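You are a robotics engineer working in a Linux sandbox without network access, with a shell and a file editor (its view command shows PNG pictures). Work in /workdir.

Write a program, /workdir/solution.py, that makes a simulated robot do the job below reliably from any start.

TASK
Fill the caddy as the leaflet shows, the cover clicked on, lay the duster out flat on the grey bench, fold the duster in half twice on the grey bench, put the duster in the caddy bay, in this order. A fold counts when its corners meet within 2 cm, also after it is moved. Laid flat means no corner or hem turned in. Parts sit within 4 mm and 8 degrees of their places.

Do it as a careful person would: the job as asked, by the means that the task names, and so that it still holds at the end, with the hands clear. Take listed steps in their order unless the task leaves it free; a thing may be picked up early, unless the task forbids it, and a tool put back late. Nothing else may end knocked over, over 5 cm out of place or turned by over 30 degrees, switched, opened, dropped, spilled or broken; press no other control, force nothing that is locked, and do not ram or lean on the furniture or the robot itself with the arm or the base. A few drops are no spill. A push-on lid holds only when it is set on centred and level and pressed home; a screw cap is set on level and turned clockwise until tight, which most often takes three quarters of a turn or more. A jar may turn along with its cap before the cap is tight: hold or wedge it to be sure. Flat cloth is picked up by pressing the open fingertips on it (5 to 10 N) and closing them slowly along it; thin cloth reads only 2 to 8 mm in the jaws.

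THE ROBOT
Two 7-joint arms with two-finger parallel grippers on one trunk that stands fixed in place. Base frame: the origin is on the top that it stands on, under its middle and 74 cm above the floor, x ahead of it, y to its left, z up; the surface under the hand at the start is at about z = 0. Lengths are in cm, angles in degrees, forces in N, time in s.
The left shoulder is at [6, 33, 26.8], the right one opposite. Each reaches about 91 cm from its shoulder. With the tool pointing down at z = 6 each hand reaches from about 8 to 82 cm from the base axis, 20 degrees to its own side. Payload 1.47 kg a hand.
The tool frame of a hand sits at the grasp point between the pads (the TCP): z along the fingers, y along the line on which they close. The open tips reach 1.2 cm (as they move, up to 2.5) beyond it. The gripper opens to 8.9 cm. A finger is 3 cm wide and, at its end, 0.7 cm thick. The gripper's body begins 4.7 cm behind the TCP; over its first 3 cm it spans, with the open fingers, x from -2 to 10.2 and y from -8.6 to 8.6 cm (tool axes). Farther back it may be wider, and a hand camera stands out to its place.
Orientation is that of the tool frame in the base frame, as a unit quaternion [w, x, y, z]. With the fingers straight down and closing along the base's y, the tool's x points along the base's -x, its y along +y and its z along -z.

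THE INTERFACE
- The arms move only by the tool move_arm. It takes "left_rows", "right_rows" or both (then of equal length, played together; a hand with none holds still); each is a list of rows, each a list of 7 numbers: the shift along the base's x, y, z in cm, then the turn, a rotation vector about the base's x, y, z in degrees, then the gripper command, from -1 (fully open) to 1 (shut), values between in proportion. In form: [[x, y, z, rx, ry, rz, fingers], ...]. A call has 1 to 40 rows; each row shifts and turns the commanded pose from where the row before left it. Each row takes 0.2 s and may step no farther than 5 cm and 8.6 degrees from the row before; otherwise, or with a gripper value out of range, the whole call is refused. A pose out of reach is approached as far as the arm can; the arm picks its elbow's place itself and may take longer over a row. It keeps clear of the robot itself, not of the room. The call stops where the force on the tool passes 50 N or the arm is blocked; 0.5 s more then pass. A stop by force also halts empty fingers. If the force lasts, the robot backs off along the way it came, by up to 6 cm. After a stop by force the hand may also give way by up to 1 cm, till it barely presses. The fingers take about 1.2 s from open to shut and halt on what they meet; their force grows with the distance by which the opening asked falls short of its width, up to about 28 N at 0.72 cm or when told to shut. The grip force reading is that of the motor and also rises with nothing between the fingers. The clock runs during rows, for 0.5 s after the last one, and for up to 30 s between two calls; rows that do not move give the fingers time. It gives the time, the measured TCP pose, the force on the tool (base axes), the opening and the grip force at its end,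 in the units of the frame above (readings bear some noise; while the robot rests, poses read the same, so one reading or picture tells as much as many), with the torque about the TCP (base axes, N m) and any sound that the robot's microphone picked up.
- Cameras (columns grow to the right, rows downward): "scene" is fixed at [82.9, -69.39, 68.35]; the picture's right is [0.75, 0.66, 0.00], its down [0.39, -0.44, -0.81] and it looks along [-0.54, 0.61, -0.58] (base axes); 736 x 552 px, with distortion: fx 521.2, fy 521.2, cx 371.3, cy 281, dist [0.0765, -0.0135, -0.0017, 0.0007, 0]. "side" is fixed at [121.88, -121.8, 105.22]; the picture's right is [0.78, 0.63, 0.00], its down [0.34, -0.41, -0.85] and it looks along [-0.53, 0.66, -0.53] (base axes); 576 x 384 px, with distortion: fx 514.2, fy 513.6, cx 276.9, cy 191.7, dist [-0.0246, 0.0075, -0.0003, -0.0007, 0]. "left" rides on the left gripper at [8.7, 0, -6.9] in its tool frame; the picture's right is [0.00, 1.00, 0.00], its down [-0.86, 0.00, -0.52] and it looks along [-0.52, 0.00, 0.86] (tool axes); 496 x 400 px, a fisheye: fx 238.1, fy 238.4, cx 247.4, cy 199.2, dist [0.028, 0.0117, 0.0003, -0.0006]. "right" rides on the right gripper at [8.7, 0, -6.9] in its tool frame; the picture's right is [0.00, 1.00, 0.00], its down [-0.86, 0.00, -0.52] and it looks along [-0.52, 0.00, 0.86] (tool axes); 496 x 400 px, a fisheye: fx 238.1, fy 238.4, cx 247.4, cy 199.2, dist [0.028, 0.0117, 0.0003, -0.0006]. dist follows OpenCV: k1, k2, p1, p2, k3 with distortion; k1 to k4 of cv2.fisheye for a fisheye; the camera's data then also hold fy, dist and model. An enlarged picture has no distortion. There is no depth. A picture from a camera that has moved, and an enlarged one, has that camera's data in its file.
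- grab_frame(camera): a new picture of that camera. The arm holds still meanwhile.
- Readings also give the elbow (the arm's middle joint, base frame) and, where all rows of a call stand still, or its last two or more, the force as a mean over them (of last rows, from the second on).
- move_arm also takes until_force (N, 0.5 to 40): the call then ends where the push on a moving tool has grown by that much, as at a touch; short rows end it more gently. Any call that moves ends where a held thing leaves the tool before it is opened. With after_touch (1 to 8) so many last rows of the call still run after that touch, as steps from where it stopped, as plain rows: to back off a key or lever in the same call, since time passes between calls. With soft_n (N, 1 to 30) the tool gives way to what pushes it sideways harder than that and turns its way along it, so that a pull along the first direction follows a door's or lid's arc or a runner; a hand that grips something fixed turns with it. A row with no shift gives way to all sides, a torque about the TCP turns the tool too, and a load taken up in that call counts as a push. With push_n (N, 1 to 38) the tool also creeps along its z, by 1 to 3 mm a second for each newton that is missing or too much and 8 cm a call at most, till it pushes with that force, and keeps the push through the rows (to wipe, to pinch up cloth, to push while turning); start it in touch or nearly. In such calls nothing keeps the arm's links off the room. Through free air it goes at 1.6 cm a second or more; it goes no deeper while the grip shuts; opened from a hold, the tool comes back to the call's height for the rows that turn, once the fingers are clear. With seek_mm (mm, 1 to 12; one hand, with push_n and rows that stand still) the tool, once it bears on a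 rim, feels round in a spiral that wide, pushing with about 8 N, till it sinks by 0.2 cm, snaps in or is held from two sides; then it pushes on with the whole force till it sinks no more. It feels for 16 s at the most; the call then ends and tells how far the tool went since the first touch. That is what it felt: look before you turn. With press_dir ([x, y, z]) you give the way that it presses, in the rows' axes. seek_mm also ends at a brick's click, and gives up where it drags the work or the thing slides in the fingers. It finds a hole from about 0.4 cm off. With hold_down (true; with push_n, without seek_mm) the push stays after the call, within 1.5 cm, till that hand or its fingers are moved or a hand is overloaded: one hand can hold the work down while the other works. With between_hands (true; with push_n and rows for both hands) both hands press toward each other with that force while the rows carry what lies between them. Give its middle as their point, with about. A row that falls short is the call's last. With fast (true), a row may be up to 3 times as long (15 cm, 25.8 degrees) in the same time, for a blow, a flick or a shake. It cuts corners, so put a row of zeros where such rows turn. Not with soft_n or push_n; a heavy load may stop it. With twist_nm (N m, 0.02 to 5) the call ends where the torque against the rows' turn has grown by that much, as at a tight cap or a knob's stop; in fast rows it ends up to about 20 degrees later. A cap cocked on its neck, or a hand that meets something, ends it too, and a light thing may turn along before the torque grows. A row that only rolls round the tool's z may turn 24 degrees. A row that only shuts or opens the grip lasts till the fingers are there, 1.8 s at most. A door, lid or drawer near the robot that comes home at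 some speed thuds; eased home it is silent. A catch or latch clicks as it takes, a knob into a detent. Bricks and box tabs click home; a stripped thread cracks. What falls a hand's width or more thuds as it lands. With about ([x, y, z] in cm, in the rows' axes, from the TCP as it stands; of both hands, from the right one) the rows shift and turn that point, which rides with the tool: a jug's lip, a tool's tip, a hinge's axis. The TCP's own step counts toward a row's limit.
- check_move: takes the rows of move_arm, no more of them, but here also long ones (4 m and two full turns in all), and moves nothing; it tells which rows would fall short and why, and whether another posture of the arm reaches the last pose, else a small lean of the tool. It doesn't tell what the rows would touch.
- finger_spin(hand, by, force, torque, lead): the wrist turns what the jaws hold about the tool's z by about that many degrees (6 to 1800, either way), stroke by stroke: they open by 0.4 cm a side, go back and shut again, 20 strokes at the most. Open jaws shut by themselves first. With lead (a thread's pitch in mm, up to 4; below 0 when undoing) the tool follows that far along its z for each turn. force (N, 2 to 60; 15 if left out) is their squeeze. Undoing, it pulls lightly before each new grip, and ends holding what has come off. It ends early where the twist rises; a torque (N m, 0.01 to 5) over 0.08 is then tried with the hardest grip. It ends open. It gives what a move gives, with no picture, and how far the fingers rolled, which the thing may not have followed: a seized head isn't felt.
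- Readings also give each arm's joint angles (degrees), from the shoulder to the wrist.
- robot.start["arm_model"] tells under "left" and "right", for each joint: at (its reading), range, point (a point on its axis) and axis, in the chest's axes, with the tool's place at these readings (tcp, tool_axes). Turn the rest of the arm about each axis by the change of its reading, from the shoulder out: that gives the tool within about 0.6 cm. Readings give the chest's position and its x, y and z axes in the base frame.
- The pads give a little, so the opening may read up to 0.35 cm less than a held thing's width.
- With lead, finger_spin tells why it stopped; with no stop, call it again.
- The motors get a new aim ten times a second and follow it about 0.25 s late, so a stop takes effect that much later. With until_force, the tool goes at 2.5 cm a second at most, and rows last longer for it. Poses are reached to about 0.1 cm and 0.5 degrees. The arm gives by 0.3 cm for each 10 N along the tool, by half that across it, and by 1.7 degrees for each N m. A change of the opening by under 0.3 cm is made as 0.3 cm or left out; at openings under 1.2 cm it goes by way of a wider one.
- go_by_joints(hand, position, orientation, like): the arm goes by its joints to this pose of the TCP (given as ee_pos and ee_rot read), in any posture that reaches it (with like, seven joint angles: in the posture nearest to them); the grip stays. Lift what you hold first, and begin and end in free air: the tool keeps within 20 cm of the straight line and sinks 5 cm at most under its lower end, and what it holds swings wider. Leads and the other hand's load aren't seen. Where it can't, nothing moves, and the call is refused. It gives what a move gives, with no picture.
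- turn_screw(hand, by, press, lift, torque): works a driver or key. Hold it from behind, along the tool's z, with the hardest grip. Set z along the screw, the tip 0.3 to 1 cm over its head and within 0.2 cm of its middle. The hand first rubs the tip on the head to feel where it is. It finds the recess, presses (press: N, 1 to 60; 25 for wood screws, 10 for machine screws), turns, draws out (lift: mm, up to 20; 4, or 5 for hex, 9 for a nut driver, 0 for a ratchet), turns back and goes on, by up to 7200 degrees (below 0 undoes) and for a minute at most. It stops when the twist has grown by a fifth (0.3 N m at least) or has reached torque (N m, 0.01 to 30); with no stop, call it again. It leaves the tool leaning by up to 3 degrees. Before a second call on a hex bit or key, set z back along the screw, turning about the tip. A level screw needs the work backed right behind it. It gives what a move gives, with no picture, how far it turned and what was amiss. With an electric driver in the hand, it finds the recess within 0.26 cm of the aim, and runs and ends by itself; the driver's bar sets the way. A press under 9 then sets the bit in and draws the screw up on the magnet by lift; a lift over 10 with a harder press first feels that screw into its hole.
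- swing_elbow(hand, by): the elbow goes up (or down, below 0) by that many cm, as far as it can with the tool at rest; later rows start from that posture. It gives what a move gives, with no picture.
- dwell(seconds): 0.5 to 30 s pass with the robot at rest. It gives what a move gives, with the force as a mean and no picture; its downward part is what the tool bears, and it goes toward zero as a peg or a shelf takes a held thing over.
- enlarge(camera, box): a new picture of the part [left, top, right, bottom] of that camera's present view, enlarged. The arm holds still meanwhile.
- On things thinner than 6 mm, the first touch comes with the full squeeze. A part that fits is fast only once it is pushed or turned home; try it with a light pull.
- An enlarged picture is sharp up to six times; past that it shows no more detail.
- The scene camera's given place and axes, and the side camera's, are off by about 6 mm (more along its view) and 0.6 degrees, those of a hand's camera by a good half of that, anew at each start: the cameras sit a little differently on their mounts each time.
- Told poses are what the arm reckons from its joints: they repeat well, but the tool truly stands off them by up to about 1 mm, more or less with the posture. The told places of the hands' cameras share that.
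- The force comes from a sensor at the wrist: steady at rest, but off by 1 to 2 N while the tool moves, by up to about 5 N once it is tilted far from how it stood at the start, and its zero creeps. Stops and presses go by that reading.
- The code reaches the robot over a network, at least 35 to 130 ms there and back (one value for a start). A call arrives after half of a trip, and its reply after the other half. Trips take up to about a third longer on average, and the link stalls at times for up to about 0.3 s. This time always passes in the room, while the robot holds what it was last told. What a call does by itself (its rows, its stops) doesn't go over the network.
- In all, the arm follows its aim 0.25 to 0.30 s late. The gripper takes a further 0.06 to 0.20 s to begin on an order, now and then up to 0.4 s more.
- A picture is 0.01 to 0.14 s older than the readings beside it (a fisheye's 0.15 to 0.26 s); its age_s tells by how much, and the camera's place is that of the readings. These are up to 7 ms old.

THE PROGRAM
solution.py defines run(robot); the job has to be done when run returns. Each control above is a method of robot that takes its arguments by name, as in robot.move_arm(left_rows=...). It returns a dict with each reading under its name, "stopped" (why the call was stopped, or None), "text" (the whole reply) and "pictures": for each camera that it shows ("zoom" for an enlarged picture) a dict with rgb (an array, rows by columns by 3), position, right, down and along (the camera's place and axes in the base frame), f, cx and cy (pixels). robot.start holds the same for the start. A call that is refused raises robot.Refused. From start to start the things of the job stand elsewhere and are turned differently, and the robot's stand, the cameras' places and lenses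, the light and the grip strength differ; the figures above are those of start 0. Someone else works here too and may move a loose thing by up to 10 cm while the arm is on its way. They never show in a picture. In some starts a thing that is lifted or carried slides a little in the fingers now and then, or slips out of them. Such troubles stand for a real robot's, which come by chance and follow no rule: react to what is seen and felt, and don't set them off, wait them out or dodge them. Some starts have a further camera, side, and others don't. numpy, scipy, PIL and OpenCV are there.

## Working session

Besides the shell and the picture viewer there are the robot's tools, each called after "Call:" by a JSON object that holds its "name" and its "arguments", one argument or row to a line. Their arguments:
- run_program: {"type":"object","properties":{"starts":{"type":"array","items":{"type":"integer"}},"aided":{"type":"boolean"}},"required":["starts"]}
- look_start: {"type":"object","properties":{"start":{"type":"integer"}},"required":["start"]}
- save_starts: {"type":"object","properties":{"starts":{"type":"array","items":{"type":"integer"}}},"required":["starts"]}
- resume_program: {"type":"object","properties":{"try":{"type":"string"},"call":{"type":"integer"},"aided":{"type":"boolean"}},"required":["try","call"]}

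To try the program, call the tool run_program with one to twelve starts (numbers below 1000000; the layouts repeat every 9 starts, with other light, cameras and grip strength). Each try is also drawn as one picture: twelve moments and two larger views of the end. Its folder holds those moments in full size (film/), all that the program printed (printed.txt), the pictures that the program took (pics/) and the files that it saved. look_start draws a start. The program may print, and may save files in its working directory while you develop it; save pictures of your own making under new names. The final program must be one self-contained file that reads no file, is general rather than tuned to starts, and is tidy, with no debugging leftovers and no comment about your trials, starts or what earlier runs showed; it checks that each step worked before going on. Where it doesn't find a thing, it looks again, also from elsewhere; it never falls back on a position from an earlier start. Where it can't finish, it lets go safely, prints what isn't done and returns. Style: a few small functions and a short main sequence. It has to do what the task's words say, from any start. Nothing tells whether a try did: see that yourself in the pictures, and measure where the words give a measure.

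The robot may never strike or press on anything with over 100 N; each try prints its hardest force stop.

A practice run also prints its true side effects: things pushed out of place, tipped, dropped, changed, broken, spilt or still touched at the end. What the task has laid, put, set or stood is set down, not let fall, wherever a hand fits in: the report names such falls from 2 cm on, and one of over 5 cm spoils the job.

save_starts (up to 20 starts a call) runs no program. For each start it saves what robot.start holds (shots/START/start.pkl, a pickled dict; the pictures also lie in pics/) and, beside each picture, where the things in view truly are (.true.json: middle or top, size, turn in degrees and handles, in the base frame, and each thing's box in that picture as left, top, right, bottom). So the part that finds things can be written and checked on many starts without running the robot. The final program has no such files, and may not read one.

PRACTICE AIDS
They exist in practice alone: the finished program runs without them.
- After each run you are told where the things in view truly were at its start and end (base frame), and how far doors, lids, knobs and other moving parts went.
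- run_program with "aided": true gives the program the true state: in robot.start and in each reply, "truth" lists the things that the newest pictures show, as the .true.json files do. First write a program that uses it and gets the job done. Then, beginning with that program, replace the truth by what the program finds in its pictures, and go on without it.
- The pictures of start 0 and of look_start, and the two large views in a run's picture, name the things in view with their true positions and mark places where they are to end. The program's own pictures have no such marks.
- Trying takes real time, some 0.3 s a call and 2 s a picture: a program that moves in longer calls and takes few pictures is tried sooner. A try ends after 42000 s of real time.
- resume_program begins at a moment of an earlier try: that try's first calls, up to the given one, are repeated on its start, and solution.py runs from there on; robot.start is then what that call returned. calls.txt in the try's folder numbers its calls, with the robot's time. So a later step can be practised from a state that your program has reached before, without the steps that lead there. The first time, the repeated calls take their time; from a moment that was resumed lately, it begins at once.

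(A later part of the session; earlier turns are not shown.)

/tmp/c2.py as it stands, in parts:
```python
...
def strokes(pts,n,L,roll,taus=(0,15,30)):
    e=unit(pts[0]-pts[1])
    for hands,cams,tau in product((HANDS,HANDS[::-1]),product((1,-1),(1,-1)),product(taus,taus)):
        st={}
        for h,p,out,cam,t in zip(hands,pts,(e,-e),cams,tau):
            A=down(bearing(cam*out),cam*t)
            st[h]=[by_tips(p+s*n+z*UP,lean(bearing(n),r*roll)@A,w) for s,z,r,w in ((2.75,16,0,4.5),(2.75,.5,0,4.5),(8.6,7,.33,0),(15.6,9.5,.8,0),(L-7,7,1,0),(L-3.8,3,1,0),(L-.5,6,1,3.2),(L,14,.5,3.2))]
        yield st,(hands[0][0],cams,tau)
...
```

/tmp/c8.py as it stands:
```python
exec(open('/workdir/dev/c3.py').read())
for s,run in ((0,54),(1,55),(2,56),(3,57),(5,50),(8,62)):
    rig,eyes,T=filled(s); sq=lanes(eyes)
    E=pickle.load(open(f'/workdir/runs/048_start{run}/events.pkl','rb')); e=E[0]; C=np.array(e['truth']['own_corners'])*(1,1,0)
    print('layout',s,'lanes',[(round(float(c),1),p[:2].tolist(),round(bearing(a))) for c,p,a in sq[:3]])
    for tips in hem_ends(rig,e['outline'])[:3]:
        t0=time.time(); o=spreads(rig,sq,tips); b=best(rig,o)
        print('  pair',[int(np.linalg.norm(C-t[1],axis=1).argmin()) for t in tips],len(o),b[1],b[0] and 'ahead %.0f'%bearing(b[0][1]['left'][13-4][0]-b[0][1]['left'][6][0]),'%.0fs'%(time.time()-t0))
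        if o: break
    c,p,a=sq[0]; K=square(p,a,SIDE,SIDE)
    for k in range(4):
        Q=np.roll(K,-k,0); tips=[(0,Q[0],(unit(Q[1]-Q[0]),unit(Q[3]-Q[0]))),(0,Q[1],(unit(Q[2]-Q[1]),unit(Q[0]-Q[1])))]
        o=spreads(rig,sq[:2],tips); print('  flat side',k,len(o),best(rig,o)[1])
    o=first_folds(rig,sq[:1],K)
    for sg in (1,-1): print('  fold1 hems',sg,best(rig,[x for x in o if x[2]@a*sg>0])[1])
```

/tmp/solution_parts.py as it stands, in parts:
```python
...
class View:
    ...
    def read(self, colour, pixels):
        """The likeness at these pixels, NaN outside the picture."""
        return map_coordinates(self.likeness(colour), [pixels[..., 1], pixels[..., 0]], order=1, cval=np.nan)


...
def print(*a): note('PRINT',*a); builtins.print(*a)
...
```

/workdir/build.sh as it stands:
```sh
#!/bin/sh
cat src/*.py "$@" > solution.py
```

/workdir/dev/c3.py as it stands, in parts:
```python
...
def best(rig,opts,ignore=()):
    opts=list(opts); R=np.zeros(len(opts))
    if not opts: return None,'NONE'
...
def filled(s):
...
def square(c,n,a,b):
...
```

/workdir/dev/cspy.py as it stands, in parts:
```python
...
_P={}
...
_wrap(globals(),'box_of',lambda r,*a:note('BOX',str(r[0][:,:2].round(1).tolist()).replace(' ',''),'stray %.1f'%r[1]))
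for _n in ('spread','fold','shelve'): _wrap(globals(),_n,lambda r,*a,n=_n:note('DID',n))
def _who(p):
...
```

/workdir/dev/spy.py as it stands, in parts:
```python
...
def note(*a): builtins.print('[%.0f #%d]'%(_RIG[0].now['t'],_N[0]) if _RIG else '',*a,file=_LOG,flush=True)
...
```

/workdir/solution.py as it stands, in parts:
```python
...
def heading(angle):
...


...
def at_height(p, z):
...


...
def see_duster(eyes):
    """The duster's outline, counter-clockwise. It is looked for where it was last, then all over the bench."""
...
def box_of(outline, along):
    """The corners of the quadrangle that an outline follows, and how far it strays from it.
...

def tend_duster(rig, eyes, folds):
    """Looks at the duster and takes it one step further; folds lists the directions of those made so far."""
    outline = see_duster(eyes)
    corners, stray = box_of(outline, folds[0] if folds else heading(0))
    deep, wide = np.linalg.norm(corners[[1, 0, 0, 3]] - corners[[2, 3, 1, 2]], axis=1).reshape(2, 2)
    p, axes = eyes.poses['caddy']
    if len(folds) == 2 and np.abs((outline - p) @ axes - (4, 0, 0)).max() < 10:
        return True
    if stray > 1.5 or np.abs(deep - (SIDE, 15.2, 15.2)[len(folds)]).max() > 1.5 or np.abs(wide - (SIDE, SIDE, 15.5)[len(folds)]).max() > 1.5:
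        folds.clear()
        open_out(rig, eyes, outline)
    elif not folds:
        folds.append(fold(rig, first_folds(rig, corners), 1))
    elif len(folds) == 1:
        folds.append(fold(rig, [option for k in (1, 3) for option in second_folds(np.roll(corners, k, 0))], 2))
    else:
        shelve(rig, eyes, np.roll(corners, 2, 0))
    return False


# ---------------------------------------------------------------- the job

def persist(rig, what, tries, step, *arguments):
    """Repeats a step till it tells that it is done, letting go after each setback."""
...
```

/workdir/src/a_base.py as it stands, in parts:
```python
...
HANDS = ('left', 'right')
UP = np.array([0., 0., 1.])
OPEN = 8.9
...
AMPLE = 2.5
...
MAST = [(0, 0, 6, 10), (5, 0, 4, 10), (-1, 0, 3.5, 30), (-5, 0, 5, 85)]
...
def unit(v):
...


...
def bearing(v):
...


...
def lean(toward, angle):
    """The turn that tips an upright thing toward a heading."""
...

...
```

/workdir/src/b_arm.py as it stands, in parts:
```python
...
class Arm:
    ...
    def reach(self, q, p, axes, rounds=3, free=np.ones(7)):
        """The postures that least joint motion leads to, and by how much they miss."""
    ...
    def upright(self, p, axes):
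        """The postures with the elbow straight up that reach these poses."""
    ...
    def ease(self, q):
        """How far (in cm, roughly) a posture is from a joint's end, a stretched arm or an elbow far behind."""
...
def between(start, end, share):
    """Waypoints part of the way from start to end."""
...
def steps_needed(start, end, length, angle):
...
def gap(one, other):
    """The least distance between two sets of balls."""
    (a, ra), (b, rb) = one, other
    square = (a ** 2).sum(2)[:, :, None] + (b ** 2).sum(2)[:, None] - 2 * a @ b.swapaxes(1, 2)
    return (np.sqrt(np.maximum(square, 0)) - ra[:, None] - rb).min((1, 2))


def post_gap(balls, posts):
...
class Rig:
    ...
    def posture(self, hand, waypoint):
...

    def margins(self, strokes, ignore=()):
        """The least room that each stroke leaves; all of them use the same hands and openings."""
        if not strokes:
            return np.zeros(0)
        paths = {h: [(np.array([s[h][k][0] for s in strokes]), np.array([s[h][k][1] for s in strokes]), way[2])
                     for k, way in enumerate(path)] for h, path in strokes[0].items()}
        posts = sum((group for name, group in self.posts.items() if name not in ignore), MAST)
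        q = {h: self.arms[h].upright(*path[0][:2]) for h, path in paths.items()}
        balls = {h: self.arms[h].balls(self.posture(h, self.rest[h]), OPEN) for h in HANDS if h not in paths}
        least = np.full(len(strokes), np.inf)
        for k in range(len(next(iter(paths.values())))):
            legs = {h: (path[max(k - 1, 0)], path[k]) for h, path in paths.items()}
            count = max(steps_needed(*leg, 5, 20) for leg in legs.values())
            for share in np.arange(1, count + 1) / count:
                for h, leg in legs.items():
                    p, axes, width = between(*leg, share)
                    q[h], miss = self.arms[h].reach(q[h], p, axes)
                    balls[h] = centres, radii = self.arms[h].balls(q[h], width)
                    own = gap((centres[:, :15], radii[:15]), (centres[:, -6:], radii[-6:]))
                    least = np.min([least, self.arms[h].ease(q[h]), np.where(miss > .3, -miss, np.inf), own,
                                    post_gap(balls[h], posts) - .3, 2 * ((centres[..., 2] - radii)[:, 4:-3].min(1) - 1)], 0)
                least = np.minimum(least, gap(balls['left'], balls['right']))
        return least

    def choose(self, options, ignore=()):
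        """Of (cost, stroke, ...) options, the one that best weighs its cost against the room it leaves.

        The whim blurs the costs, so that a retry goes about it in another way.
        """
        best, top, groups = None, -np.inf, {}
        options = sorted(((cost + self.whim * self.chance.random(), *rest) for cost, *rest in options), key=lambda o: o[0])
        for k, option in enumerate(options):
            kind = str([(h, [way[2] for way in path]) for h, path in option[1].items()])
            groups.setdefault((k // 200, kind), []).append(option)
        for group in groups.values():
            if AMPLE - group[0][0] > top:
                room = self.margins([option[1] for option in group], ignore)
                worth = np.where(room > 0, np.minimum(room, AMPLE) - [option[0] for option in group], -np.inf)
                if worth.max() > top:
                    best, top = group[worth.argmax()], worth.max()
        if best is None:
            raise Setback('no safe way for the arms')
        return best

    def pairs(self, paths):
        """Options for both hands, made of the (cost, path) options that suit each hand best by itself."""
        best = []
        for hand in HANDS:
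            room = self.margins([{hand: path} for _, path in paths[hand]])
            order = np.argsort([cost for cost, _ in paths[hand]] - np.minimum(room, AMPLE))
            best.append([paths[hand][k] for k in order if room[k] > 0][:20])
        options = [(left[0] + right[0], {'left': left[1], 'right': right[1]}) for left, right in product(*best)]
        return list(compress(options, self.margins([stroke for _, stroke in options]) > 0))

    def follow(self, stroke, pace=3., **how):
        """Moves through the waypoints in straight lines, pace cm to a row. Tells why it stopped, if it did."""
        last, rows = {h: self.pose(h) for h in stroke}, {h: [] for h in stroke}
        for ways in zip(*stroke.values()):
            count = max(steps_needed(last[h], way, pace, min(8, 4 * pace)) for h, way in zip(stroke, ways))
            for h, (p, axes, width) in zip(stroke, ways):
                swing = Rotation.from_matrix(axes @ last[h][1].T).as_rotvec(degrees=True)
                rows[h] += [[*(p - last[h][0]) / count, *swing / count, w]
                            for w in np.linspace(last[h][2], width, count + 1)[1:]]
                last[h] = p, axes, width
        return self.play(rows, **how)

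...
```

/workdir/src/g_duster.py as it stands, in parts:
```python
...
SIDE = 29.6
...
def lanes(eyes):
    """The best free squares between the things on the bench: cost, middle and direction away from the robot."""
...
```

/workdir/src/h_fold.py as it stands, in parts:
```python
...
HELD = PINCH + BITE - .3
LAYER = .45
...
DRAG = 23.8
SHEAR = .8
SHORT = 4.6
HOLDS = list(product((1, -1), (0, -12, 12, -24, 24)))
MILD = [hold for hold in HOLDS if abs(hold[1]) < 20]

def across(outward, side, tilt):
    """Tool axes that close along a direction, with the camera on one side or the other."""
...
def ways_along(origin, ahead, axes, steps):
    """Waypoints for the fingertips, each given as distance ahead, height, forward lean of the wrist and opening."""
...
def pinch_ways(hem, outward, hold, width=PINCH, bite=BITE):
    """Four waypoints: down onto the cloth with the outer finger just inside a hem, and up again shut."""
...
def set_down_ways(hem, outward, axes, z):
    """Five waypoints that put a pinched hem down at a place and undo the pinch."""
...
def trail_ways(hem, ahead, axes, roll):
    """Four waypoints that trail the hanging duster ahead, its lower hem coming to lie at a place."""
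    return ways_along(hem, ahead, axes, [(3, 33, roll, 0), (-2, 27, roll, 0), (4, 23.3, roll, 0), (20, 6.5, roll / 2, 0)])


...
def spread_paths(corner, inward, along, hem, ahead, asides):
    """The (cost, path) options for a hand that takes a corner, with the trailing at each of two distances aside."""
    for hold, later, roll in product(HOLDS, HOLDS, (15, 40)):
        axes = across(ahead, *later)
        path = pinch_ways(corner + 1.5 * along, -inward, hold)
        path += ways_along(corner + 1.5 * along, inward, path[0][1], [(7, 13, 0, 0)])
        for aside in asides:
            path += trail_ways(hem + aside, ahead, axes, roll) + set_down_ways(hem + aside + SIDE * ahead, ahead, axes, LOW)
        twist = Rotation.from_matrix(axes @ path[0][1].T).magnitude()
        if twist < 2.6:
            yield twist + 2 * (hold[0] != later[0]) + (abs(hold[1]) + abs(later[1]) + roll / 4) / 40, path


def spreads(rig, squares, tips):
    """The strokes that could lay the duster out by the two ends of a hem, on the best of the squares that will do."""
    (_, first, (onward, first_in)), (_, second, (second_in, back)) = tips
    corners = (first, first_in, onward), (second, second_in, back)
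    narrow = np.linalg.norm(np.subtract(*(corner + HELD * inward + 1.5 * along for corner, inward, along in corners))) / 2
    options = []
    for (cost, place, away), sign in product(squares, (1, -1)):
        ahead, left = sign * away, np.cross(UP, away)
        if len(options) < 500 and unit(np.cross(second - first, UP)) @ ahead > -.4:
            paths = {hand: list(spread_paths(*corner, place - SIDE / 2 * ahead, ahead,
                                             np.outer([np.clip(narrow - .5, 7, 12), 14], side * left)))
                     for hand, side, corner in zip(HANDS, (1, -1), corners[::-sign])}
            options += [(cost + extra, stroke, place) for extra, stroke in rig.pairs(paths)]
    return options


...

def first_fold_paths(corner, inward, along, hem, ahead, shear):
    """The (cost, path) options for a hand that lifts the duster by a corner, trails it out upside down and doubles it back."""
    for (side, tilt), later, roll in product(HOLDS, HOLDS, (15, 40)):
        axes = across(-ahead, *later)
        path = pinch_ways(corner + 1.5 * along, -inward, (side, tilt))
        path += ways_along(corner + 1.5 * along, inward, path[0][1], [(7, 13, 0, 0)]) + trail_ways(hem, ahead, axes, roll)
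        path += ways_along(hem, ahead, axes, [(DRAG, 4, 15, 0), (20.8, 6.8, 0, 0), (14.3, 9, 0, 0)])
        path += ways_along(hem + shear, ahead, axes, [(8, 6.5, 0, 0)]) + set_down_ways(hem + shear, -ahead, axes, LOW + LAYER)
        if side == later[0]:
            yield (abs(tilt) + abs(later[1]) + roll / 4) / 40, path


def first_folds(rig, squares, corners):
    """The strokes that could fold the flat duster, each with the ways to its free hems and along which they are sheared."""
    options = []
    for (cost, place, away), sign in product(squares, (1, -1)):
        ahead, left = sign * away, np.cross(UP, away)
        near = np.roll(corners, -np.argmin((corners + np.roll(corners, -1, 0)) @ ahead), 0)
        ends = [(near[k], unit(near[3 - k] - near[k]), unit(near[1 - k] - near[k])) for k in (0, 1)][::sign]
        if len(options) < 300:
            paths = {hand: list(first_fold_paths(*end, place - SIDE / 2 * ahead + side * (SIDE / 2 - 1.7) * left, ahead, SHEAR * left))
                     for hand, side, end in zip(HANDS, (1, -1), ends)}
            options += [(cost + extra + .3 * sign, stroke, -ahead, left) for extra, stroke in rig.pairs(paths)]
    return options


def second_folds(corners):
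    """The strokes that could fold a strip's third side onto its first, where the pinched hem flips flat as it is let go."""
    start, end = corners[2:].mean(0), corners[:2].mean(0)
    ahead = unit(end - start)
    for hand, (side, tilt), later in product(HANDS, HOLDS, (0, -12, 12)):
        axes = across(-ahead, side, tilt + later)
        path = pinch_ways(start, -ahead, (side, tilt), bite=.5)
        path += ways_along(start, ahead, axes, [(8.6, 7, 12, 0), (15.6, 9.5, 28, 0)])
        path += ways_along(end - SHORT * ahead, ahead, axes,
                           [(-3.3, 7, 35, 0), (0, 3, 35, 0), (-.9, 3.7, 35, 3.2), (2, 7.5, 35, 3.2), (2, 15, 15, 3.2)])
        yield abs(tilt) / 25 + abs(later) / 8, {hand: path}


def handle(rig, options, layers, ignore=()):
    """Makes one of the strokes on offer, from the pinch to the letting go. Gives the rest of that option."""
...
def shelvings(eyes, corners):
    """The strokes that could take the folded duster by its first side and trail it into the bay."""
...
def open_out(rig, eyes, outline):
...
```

```bash
cd /workdir && python3 - <<'EOF'
p='/workdir/src/b_arm.py'; s=open(p).read()
a=s.index('    def margins(self'); b=s.index('    def choose(self')
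s=s[:a]+'''    def sweep(self, paths, ignore=()):
        """Steps through many paths for each hand, all with the same openings.

        Yields the balls of both arms, and the room that each moving one has on its own.
        """
        paths = {h: [(np.array([path[k][0] for path in many]), np.array([path[k][1] for path in many]), way[2])
                     for k, way in enumerate(many[0])] for h, many in paths.items()}
        posts = sum((group for name, group in self.posts.items() if name not in ignore), MAST)
        q = {h: self.arms[h].upright(*path[0][:2]) for h, path in paths.items()}
        balls, room = {h: self.arms[h].balls(self.posture(h, self.rest[h]), OPEN) for h in HANDS}, {}
        for k in range(len(next(iter(paths.values())))):
            legs = {h: (path[max(k - 1, 0)], path[k]) for h, path in paths.items()}
            count = max(steps_needed(*leg, 5, 20) for leg in legs.values())
            for share in np.arange(1, count + 1) / count:
                for h, leg in legs.items():
                    p, axes, width = between(*leg, share)
                    q[h], miss = self.arms[h].reach(q[h], p, axes)
                    balls[h] = centres, radii = self.arms[h].balls(q[h], width)
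                    own = gap((centres[:, :15], radii[:15]), (centres[:, -6:], radii[-6:]))
                    room[h] = np.min([self.arms[h].ease(q[h]), np.where(miss > .3, -miss, np.inf), own,
                                      post_gap(balls[h], posts) - .3, 2 * ((centres[..., 2] - radii)[:, 4:-3].min(1) - 1)], 0)
                yield balls['left'], balls['right'], room

    def margins(self, strokes, ignore=()):
        """The least room that each stroke leaves."""
        steps = self.sweep({h: [stroke[h] for stroke in strokes] for h in strokes[0]}, ignore)
        return np.min([np.min([gap(left, right), *room.values()], 0) for left, right, room in steps], 0)

'''+s[b:]
a=s.index('    def pairs(self'); b=s.index('    def follow(self')
s=s[:a]+'''    def pairs(self, paths):
        """The best (cost, stroke) options for both hands that can be made of each hand's (cost, path) options."""
        fit = {}
        for hand, options in paths.items():
            room = self.margins([{hand: path} for _, path in options]) if options else np.zeros(0)
            fit[hand] = sorted(compress(options, room > 0), key=lambda option: option[0])[:50]
            if not fit[hand]:
                return []
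        steps = self.sweep({hand: [path for _, path in options] for hand, options in fit.items()})
        least = np.min([np.minimum(gap((left[0][:, None], left[1]), right), np.minimum.outer(room['left'], room['right']))
                        for left, right, room in steps], 0).ravel()
        options = [(left[0] + right[0], {'left': left[1], 'right': right[1]}) for left, right in product(*map(fit.get, HANDS))]
        order = np.argsort([cost for cost, _ in options] - np.minimum(least, AMPLE))
        return [options[k] for k in order if least[k] > 0][:40]

'''+s[b:]
s=s.replace('''    square = (a ** 2).sum(2)[:, :, None] + (b ** 2).sum(2)[:, None] - 2 * a @ b.swapaxes(1, 2)
    return (np.sqrt(np.maximum(square, 0)) - ra[:, None] - rb).min((1, 2))''','''    square = (a ** 2).sum(-1)[..., None] + (b ** 2).sum(-1)[..., None, :] - 2 * a @ b.swapaxes(-1, -2)
    return (np.sqrt(np.maximum(square, 0)) - ra[:, None] - rb).min((-1, -2))''')
open(p,'w').write(s)
p='/workdir/src/h_fold.py'; s=open(p).read()
s=s.replace('''    return ways_along(hem, ahead, axes, [(3, 33, roll, 0), (-2, 27, roll, 0), (4, 23.3, roll, 0), (20, 6.5, roll / 2, 0)])''',
'''    return ways_along(hem, ahead, axes, [(3, 33, roll, 0), (-2, 27, roll, 0), (4, 23.3, roll, 0), (20, 6.5, 0, 0)])''')
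s=s.replace('''    for hold, later, roll in product(HOLDS, HOLDS, (15, 40)):
        axes = across(ahead, *later)''','''    for hold, later, (roll, last) in product(HOLDS, HOLDS, ROLLS[ahead[0] > 0]):
        axes = lean(bearing(ahead), last) @ across(ahead, *later)''')
s=s.replace("(abs(hold[1]) + abs(later[1]) + roll / 4) / 40, path","(abs(hold[1]) + abs(later[1]) + roll / 4 + abs(last)) / 40, path")
s=s.replace('''    for (side, tilt), later, roll in product(HOLDS, HOLDS, (15, 40)):
        axes = across(-ahead, *later)''','''    for (side, tilt), later, (roll, last) in product(HOLDS, HOLDS, ROLLS[ahead[0] > 0]):
        axes = across(-ahead, *later)''')
s=s.replace('''+ trail_ways(hem, ahead, axes, roll)
        path += ways_along(hem, ahead, axes, [(DRAG, 4, 15, 0), (20.8, 6.8, 0, 0), (14.3, 9, 0, 0)])''','''
        path += trail_ways(hem, ahead, lean(bearing(ahead), last) @ axes, roll)
        path += ways_along(hem, ahead, axes, [(DRAG, 4, last, 0), (20.8, 6.8, last, 0), (14.3, 9, 0, 0)])''')
s=s.replace("[(7, 13, 0, 0)]) \n","[(7, 13, 0, 0)])\n")
s=s.replace("yield (abs(tilt) + abs(later[1]) + roll / 4) / 40, path","yield (abs(tilt) + abs(later[1]) + roll / 4 + abs(last)) / 40, path")
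s=s.replace("first_fold_paths(*end, place - SIDE / 2 * ahead + side","first_fold_paths(*end, place - (SIDE / 2 - 2 - 2 * sign) * ahead + side")
s=s.replace("MILD = [hold","ROLLS = {True: [(15, 0), (40, 0)], False: [(15, 0), (30, -15)]}\nMILD = [hold")
s=s.replace("len(options) < 500","len(options) < 80").replace("len(options) < 300","len(options) < 80")
open(p,'w').write(s)
EOF
python3 /tmp/c8.py
```

```text
layout 0 lanes [(1.2, [36.0, 0.0], 0), (1.6, [35.0, -2.0], 7), (1.9, [35.0, 0.0], -8)]
  pair [3, 2] 24 lr c4.8 r0.1 (lbeh 0.1@22 arms 0.1@0 rwr 0.6@2) ahead -173 11s
  flat side 0 80 lr c1.7 r4.2
  flat side 1 80 lr c5.4 r2.7
  flat side 2 80 lr c2.5 r2.4
  flat side 3 80 lr c5.4 r2.7
  fold1 hems 1 lr c1.0 r2.8
  fold1 hems -1 lr c2.8 r3.1
layout 1 lanes [(2.0, [35.0, 3.0], 0), (2.4, [33.0, 2.0], 7), (3.4, [34.0, 4.0], -8)]
  pair [2, 1] 104 lr c6.4 r0.9 (arms 0.9@8 lblac 1.3@18 lbeh 1.5@15) ahead -0 9s
  flat side 0 80 lr c2.5 r3.0
  flat side 1 80 lr c6.2 r1.9
  flat side 2 80 lr c4.0 r2.2
  flat side 3 80 lr c6.1 r2.4
  fold1 hems 1 lr c2.2 r3.5
  fold1 hems -1 lr c3.4 r2.2
layout 2 lanes [(2.8, [31.0, 9.0], -60), (2.8, [31.0, 9.0], 30), (2.8, [32.0, 9.0], 37)]
  pair [2, 1] 25 lr c6.1 r1.9 ahead -150 13s
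  flat side 0 80 lr c3.1 r2.6
  flat side 1 80 lr c4.2 r0.7 (lbott 0.7@11 lbeh 0.8@0 lcove 1.1@11)
  flat side 2 80 lr c3.0 r1.2
  flat side 3 80 lr c4.2 r1.8
  fold1 hems 1 lr c3.0 r2.4
  fold1 hems -1 lr c3.7 r2.0
layout 3 lanes [(3.0, [35.0, 7.0], -45), (3.0, [29.0, 13.0], 45), (4.5, [32.0, 10.0], 37)]
  pair [3, 2] 0 NONE None 8s
  pair [2, 1] 12 lr c7.4 r1.4 ahead -142 10s
  flat side 0 40 lr c3.2 r1.6
  flat side 1 40 lr c6.8 r0.7 (lj7 0.7@0 arms 0.8@5 lbeh 1.1@6)
  flat side 2 40 lr c3.2 r1.8
  flat side 3 40 lr c9.3 r1.7
  fold1 hems 1 lr c2.9 r2.3
  fold1 hems -1 lr c4.2 r2.5
layout 5 lanes [(1.2, [36.0, 0.0], 0), (1.7, [35.0, -1.0], 7), (1.7, [34.0, -2.0], -8)]
  pair [2, 1] 80 lr c5.3 r0.5 (arms 0.4@5 rbeh 0.7@15 lbeh 2.5@15) ahead -0 5s
  flat side 0 80 lr c1.7 r4.2
  flat side 1 80 lr c5.4 r2.7
  flat side 2 80 lr c2.5 r2.4
  flat side 3 80 lr c5.4 r2.7
  fold1 hems 1 lr c1.0 r2.8
  fold1 hems -1 lr c2.8 r3.1
layout 8 lanes [(2.5, [34.0, 10.0], -8), (2.6, [35.0, 10.0], 0), (3.2, [33.0, 11.0], 7)]
  pair [2, 1] 0 NONE None 13s
  pair [3, 2] 12 lr c6.0 r0.4 (rwr 0.4@20 lbeh 0.8@22 lcove 1.5@19) ahead 180 7s
  flat side 0 80 lr c2.8 r2.2
  flat side 1 80 lr c6.6 r0.9 (lbeh 0.9@15 arms 1.3@5 rbeh 2.7@15)
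  flat side 2 80 lr c4.4 r1.0
  flat side 3 80 lr c6.0 r2.0
  fold1 hems 1 lr c2.9 r3.2
  fold1 hems -1 lr c4.3 r1.1
```

```bash
cd /workdir && cat > /tmp/c10.py <<'EOF'
exec(open('/workdir/dev/c3.py').read())
for s in (0,1,2,3,4,8):
    rig,eyes,T=filled(s); sq=lanes(eyes); c,p,a=sq[0]
    for sign in (1,-1):
        ahead=sign*a; hem=p-(SIDE/2-2-2*sign)*ahead; K=square(hem+7.2*ahead,-ahead,14.4,SIDE); out=[]
        for k in (1,3):
            Q=np.roll(K,k,0); d=unit(Q[0]-Q[3]); b=best(rig,second_folds(Q))[1]
            S=square(hem+7.2*ahead+7.2*d,ahead,14.4,15); S2=square(hem+7.2*ahead+7.2*d,-d,15,14.4)
            out.append('%s: %s > %s / %s'%('L' if d@np.cross(UP,a)>0 else 'R',b[:12],best(rig,shelvings(eyes,S),['caddy'])[1][:12],best(rig,shelvings(eyes,S2),['caddy'])[1][:12]))
        print(s,sign,*out,sep='  ')
EOF
python3 /tmp/c10.py
```

```text
0  1  L: r c1.0 r0.9  > l c1.0 r3.2 / l c1.0 r2.1  R: l c0.0 r3.6 > l c0.0 r2.4 / l c0.0 r1.6
0  -1  R: r c0.0 r5.4 > l c0.0 r2.3 / l c0.0 r1.9  L: l c0.0 r2.9 > l c0.0 r2.6 / l c0.0 r1.2
1  1  L: r c2.0 r-1.2 > l c1.0 r2.3 / l c1.0 r2.1  R: r c0.5 r1.2 > l c0.0 r2.0 / l c0.0 r1.7
1  -1  R: r c0.0 r3.5 > l c0.0 r2.3 / l c0.0 r2.0  L: l c0.5 r2.1 > l c0.0 r2.5 / l c0.0 r1.2
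2  1  L: r c2.5 r-1.4 > l c1.0 r1.5 / l c0.0 r3.3  R: l c0.5 r0.6  > l c1.0 r-2.4 / l c1.0 r1.9
2  -1  R: l c0.0 r3.0 > l c0.0 r3.1 / l c0.0 r3.3  L: l c0.5 r3.2 > l c0.0 r3.2 / l c0.0 r5.1
3  1  L: l c2.5 r-1.4 > l c1.0 r1.5 / l c0.0 r2.7  R: l c0.5 r-0.2 > l c1.0 r0.6  / l c0.0 r3.3
3  -1  R: l c0.0 r2.1 > l c0.0 r3.2 / l c0.0 r3.3  L: l c0.5 r1.2 > l c0.0 r1.5 / l c0.0 r4.9
4  1  L: r c0.5 r0.3  > l c1.0 r3.0 / l c1.0 r2.1  R: l c0.0 r3.3 > l c0.0 r2.2 / l c0.0 r1.5
4  -1  R: r c0.0 r5.2 > l c0.0 r2.3 / l c0.0 r1.9  L: l c0.0 r2.3 > l c0.0 r2.5 / l c0.0 r1.2
8  1  L: l c2.5 r0.8  > l c1.0 r-1.1 / l c1.0 r1.9  R: l c0.0 r1.3 > l c1.0 r0.9  / l c1.0 r2.9
8  -1  R: l c0.0 r4.4 > l c0.0 r3.3 / l c0.0 r3.2  L: l c0.0 r3.6 > l c0.0 r3.9 / l c0.0 r1.2
```

```bash
cd /workdir && python3 - <<'EOF'
p='/workdir/src/h_fold.py'; s=open(p).read()
a=s.index('def first_fold_paths('); b=s.index('def second_folds(')
s=s[:a]+'''def first_fold_paths(corner, inward, along, hem, away):
    """The (cost, path) options for a hand that lifts a far corner, trails the duster out upside down and doubles it back."""
    landing = hem + SHEAR * np.cross(away, UP)
    for (side, tilt), later, (roll, last) in product(HOLDS, HOLDS, ROLLS[False]):
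        axes = across(away, *later)
        path = pinch_ways(corner + 1.5 * along, -inward, (side, tilt))
        path += ways_along(corner + 1.5 * along, inward, path[0][1], [(7, 13, 0, 0)])
        path += trail_ways(hem, -away, lean(bearing(-away), last) @ axes, roll)
        path += ways_along(hem, -away, axes, [(DRAG, 4, last, 0), (20.8, 6.8, last, 0), (14.3, 9, 0, 0)])
        path += ways_along(landing, -away, axes, [(8, 6.5, 0, 0)]) + set_down_ways(landing, away, axes, LOW + LAYER)
        if side == later[0]:
            yield (abs(tilt) + abs(later[1]) + roll / 4 + abs(last)) / 40, path


def first_folds(rig, squares, corners):
    """The strokes that could fold the flat duster, each with the way in which its free hems come to point."""
    options = []
    for cost, place, away in squares:
        far = np.roll(corners, -np.argmax((corners + np.roll(corners, -1, 0)) @ away), 0)
        if len(options) < 80:
            paths = {hand: list(first_fold_paths(far[k], unit(far[3 - k] - far[k]), unit(far[1 - k] - far[k]),
                                                 place + 12.8 * away + side * (SIDE / 2 - 1.7) * np.cross(UP, away), away))
                     for hand, side, k in zip(HANDS, (1, -1), (1, 0))}
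            options += [(cost + extra, stroke, away) for extra, stroke in rig.pairs(paths)]
    return options


'''+s[b:]
s=s.replace("SHORT = 4.6","SHORT = 4.9").replace("(side, tilt), bite=.5)","(side, tilt), bite=.8)")
s+='''

def tend_duster(rig, eyes, folds):
    """Looks at the duster and takes it one step further; folds lists the directions of those made so far."""
    outline = see_duster(eyes)
    corners, stray = box_of(outline, folds[0] if folds else heading(0))
    deep, wide = np.linalg.norm(corners[[1, 0, 0, 3]] - corners[[2, 3, 1, 2]], axis=1).reshape(2, 2)
    p, axes = eyes.poses['caddy']
    if len(folds) == 2 and np.abs((outline - p) @ axes - (4, 0, 0)).max() < 10:
        return True
    if stray > 1.5 or np.abs(deep - (SIDE, 15.2, 15.2)[len(folds)]).max() > 1.5 or np.abs(wide - (SIDE, SIDE, 15.5)[len(folds)]).max() > 1.5:
        folds.clear()
        open_out(rig, eyes, outline)
    elif not folds:
        folds += handle(rig, first_folds(rig, lanes(eyes), corners), 1)
    elif len(folds) == 1:
        handle(rig, second_folds(np.roll(corners, 1, 0)), 2)
        folds.append(np.cross(folds[0], UP))
    else:
        handle(rig, shelvings(eyes, np.roll(corners, 2, 0)), 4, ['caddy'])
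        eyes.duster = p + axes @ (4, 0, 0)
    return False
'''
open(p,'w').write(s)
p='/workdir/dev/cspy.py'; s=open(p).read()
s=s.replace("for _n in ('spread','fold','shelve'):","for _n in ('spread','handle'):")
open(p,'w').write(s)
EOF
cat > dev/s2.py <<'EOF'

# ---- study: no-turn-over spreads, zigzag fold 1 with shear, fold 2, two carries
_P['names']=('LOW','SHEAR','DRAG')
_R=np.random.default_rng(); _S=dict(passes=0)
STEPS=14
def tend_duster(rig,eyes,folds):
    global LOW
    outline=see_duster(eyes)
    corners,stray=box_of(outline,folds[0] if folds else heading(0))
    if len(folds)==3: return True
    flat=stray<1.2 and np.abs(np.linalg.norm(corners-np.roll(corners,1,0),axis=1)-SIDE).max()<1.2
    LOW=float(_R.choice([.9,1.8,2.8]))
    if not folds and (not flat or _S['passes']<4):
        note('PAR',LOW); open_out(rig,eyes,outline); _S['passes']+=1
    elif not folds: note('FOLD1',LOW); folds+=handle(rig,first_folds(rig,lanes(eyes),corners),1)
    elif len(folds)==1: note('FOLD2'); handle(rig,second_folds(np.roll(corners,1,0)),2); folds.append(0)
    else:
        k=int(_R.choice([2,3])); note('SHELVE',k)
        handle(rig,shelvings(eyes,np.roll(corners,k,0)),4,['caddy']); folds.append(0)
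        eyes.duster=eyes.poses['caddy'][0]+eyes.poses['caddy'][1]@(4,0,0)
    return False
EOF
cat > /tmp/c11.py <<'EOF'
exec(open('/workdir/dev/c3.py').read())
for s in (0,1,2,3,8):
    rig,eyes,T=filled(s); sq=lanes(eyes); c,p,a=sq[0]; K=square(p,a,SIDE,SIDE)
    o,t=best(rig,first_folds(rig,sq,K)); a=o[2]; e=o[1]; tips=[e[h][-4][0] for h in HANDS]; m=at_height(np.mean(tips,0),0)+(HELD-7.2)*a
    Q=np.roll(square(m,a,14.4,SIDE),1,0); d=unit(Q[0]-Q[3]); S=square(m+7.2*d,a,14.4,15)
    print(s,t,'|',best(rig,second_folds(Q))[1],d.round(1),'|',[best(rig,shelvings(eyes,np.roll(S,k,0)),['caddy'])[1][:12] for k in (2,3)])
EOF
python3 /tmp/c11.py; ./build.sh dev/spy.py dev/cspy.py dev/s2.py && python3 -c "exec(open('solution.py').read())" && rm -f log.txt
```

```text
0 lr c1.3 r2.1 | r c0.0 r5.1 [-0. -1.  0.] | ['l c0.0 r2.2', 'l c0.0 r1.8']
1 lr c2.5 r2.9 | l c0.0 r2.5 [-0. -1.  0.] | ['l c0.0 r2.2', 'l c0.0 r1.9']
2 lr c3.0 r2.3 | l c0.0 r2.4 [-0.9 -0.5  0. ] | ['l c0.0 r3.1', 'l c0.0 r3.3']
3 lr c3.2 r2.9 | l c0.0 r2.1 [-0.7 -0.7  0. ] | ['l c0.0 r3.2', 'l c0.0 r3.3']
8 lr c3.2 r2.3 | l c0.0 r3.8 [-0.1 -1.   0. ] | ['l c0.0 r3.2', 'l c0.0 r3.1']
```

```bash
cd /workdir && grep -nE "PRINT|find eraser|chose|move_arm" runs/048_start53/log.txt | cut -c1-200 | sed -n '1,70p' | grep -E "PRINT|eraser|until" | cut -c1-170 | tail -42
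```

```text
45:[259 #133] find eraser None None 0.00
49:[282 #143] find eraser None None 0.00
53:[313 #156] PRINT Setback (placing the cover): the cover has moved
57:[333 #166] find eraser None None 0.00
61:[354 #175] find eraser None None 0.00
65:[385 #188] PRINT Setback (placing the cover): the cover has moved
69:[408 #199] find eraser None None 0.00
73:[422 #206] find eraser None None 0.00
77:[431 #211] find eraser [ 39.31 -13.33   1.51] yaw 83 up 0.45 0.61
81:[442 #216] find eraser None None 0.00
85:[450 #220] find eraser None None 0.00
89:[457 #224] find eraser None None 0.00
93:[470 #230] find eraser [ 40.9  -13.42   0.77] yaw -96 up 1.00 0.74
97:[484 #236] find eraser None None 0.00
101:[492 #240] find eraser None None 0.00
106:[516 #251] find eraser None None 0.00
110:[536 #261] PRINT Setback (placing the cover): the cover has moved
114:[546 #268] find eraser None None 0.00
118:[554 #272] find eraser None None 0.00
129:[598 #295]   move_arm {'until_force': 6} l [31.25 -9.27 10.28] F[1.1 0.3 0.1] w3.13 
131:[608 #301]   move_arm {'until_force': 4} l [36.4  32.9  12.83] F[0.8 0.5 0.6] w1.35 stopped in row 15 (left hand): the force on the tool changed
132:[612 #302]   move_arm {'until_force': 6} l [36.42 32.89 12.85] F[0.7 0.3 1.1] w1.35 stopped in row 2 (left hand): the force on the tool changed 
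139:[640 #318]   move_arm {'until_force': 6} l [ 30.55 -14.84  10.11] F[-0.1  0.3 -0.1] w3.16 
141:[650 #324]   move_arm {'until_force': 4} l [36.38 37.2  12.71] F[-0.4 -0.2 -0.1] w1.35 stopped in row 30 (left hand): the force on the tool changed
142:[657 #325]   move_arm {'until_force': 6} l [36.4  37.17 12.68] F[-0.7 -0.3 -0.2] w1.35 stopped in row 2 (left hand): the force on the tool changed 
149:[679 #340]   move_arm {'until_force': 6} l [ 40.9  -13.42   4.91] F[-0.7  0.1 -0.2] w5.32 
150:[684 #341] PRINT Setback (placing the eraser): the eraser is not in the fingers
151:[708 #352] find eraser [ 35.11 -11.92   0.92] yaw -95 up 1.00 0.75
153:[714 #356] PRINT Setback (placing the eraser): no safe way for the arms
154:[720 #360] find eraser None None 0.00
155:[732 #368] find eraser [ 35.38 -11.94   0.91] yaw 84 up 0.99 0.74
157:[744 #374] PRINT Setback (placing the eraser): no safe way for the arms
158:[755 #378] find eraser None None 0.00
159:[763 #383] find eraser [ 35.11 -11.92   0.91] yaw -94 up 1.00 0.76
162:[782 #392] PRINT Setback (placing the eraser): no safe way for the arms
163:[788 #396] find eraser None None 0.00
164:[799 #401] find eraser [ 35.58 -11.82   1.08] yaw 86 up 0.98 0.62
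166:[810 #405] PRINT Setback (placing the eraser): no safe way for the arms
167:[815 #409] find eraser None None 0.00
168:[826 #415] find eraser [ 35.53 -11.87   0.99] yaw -95 up 0.98 0.70
170:[838 #421] PRINT Setback (placing the eraser): no safe way for the arms
171:[838 #421] PRINT Not done: placing the eraser
```

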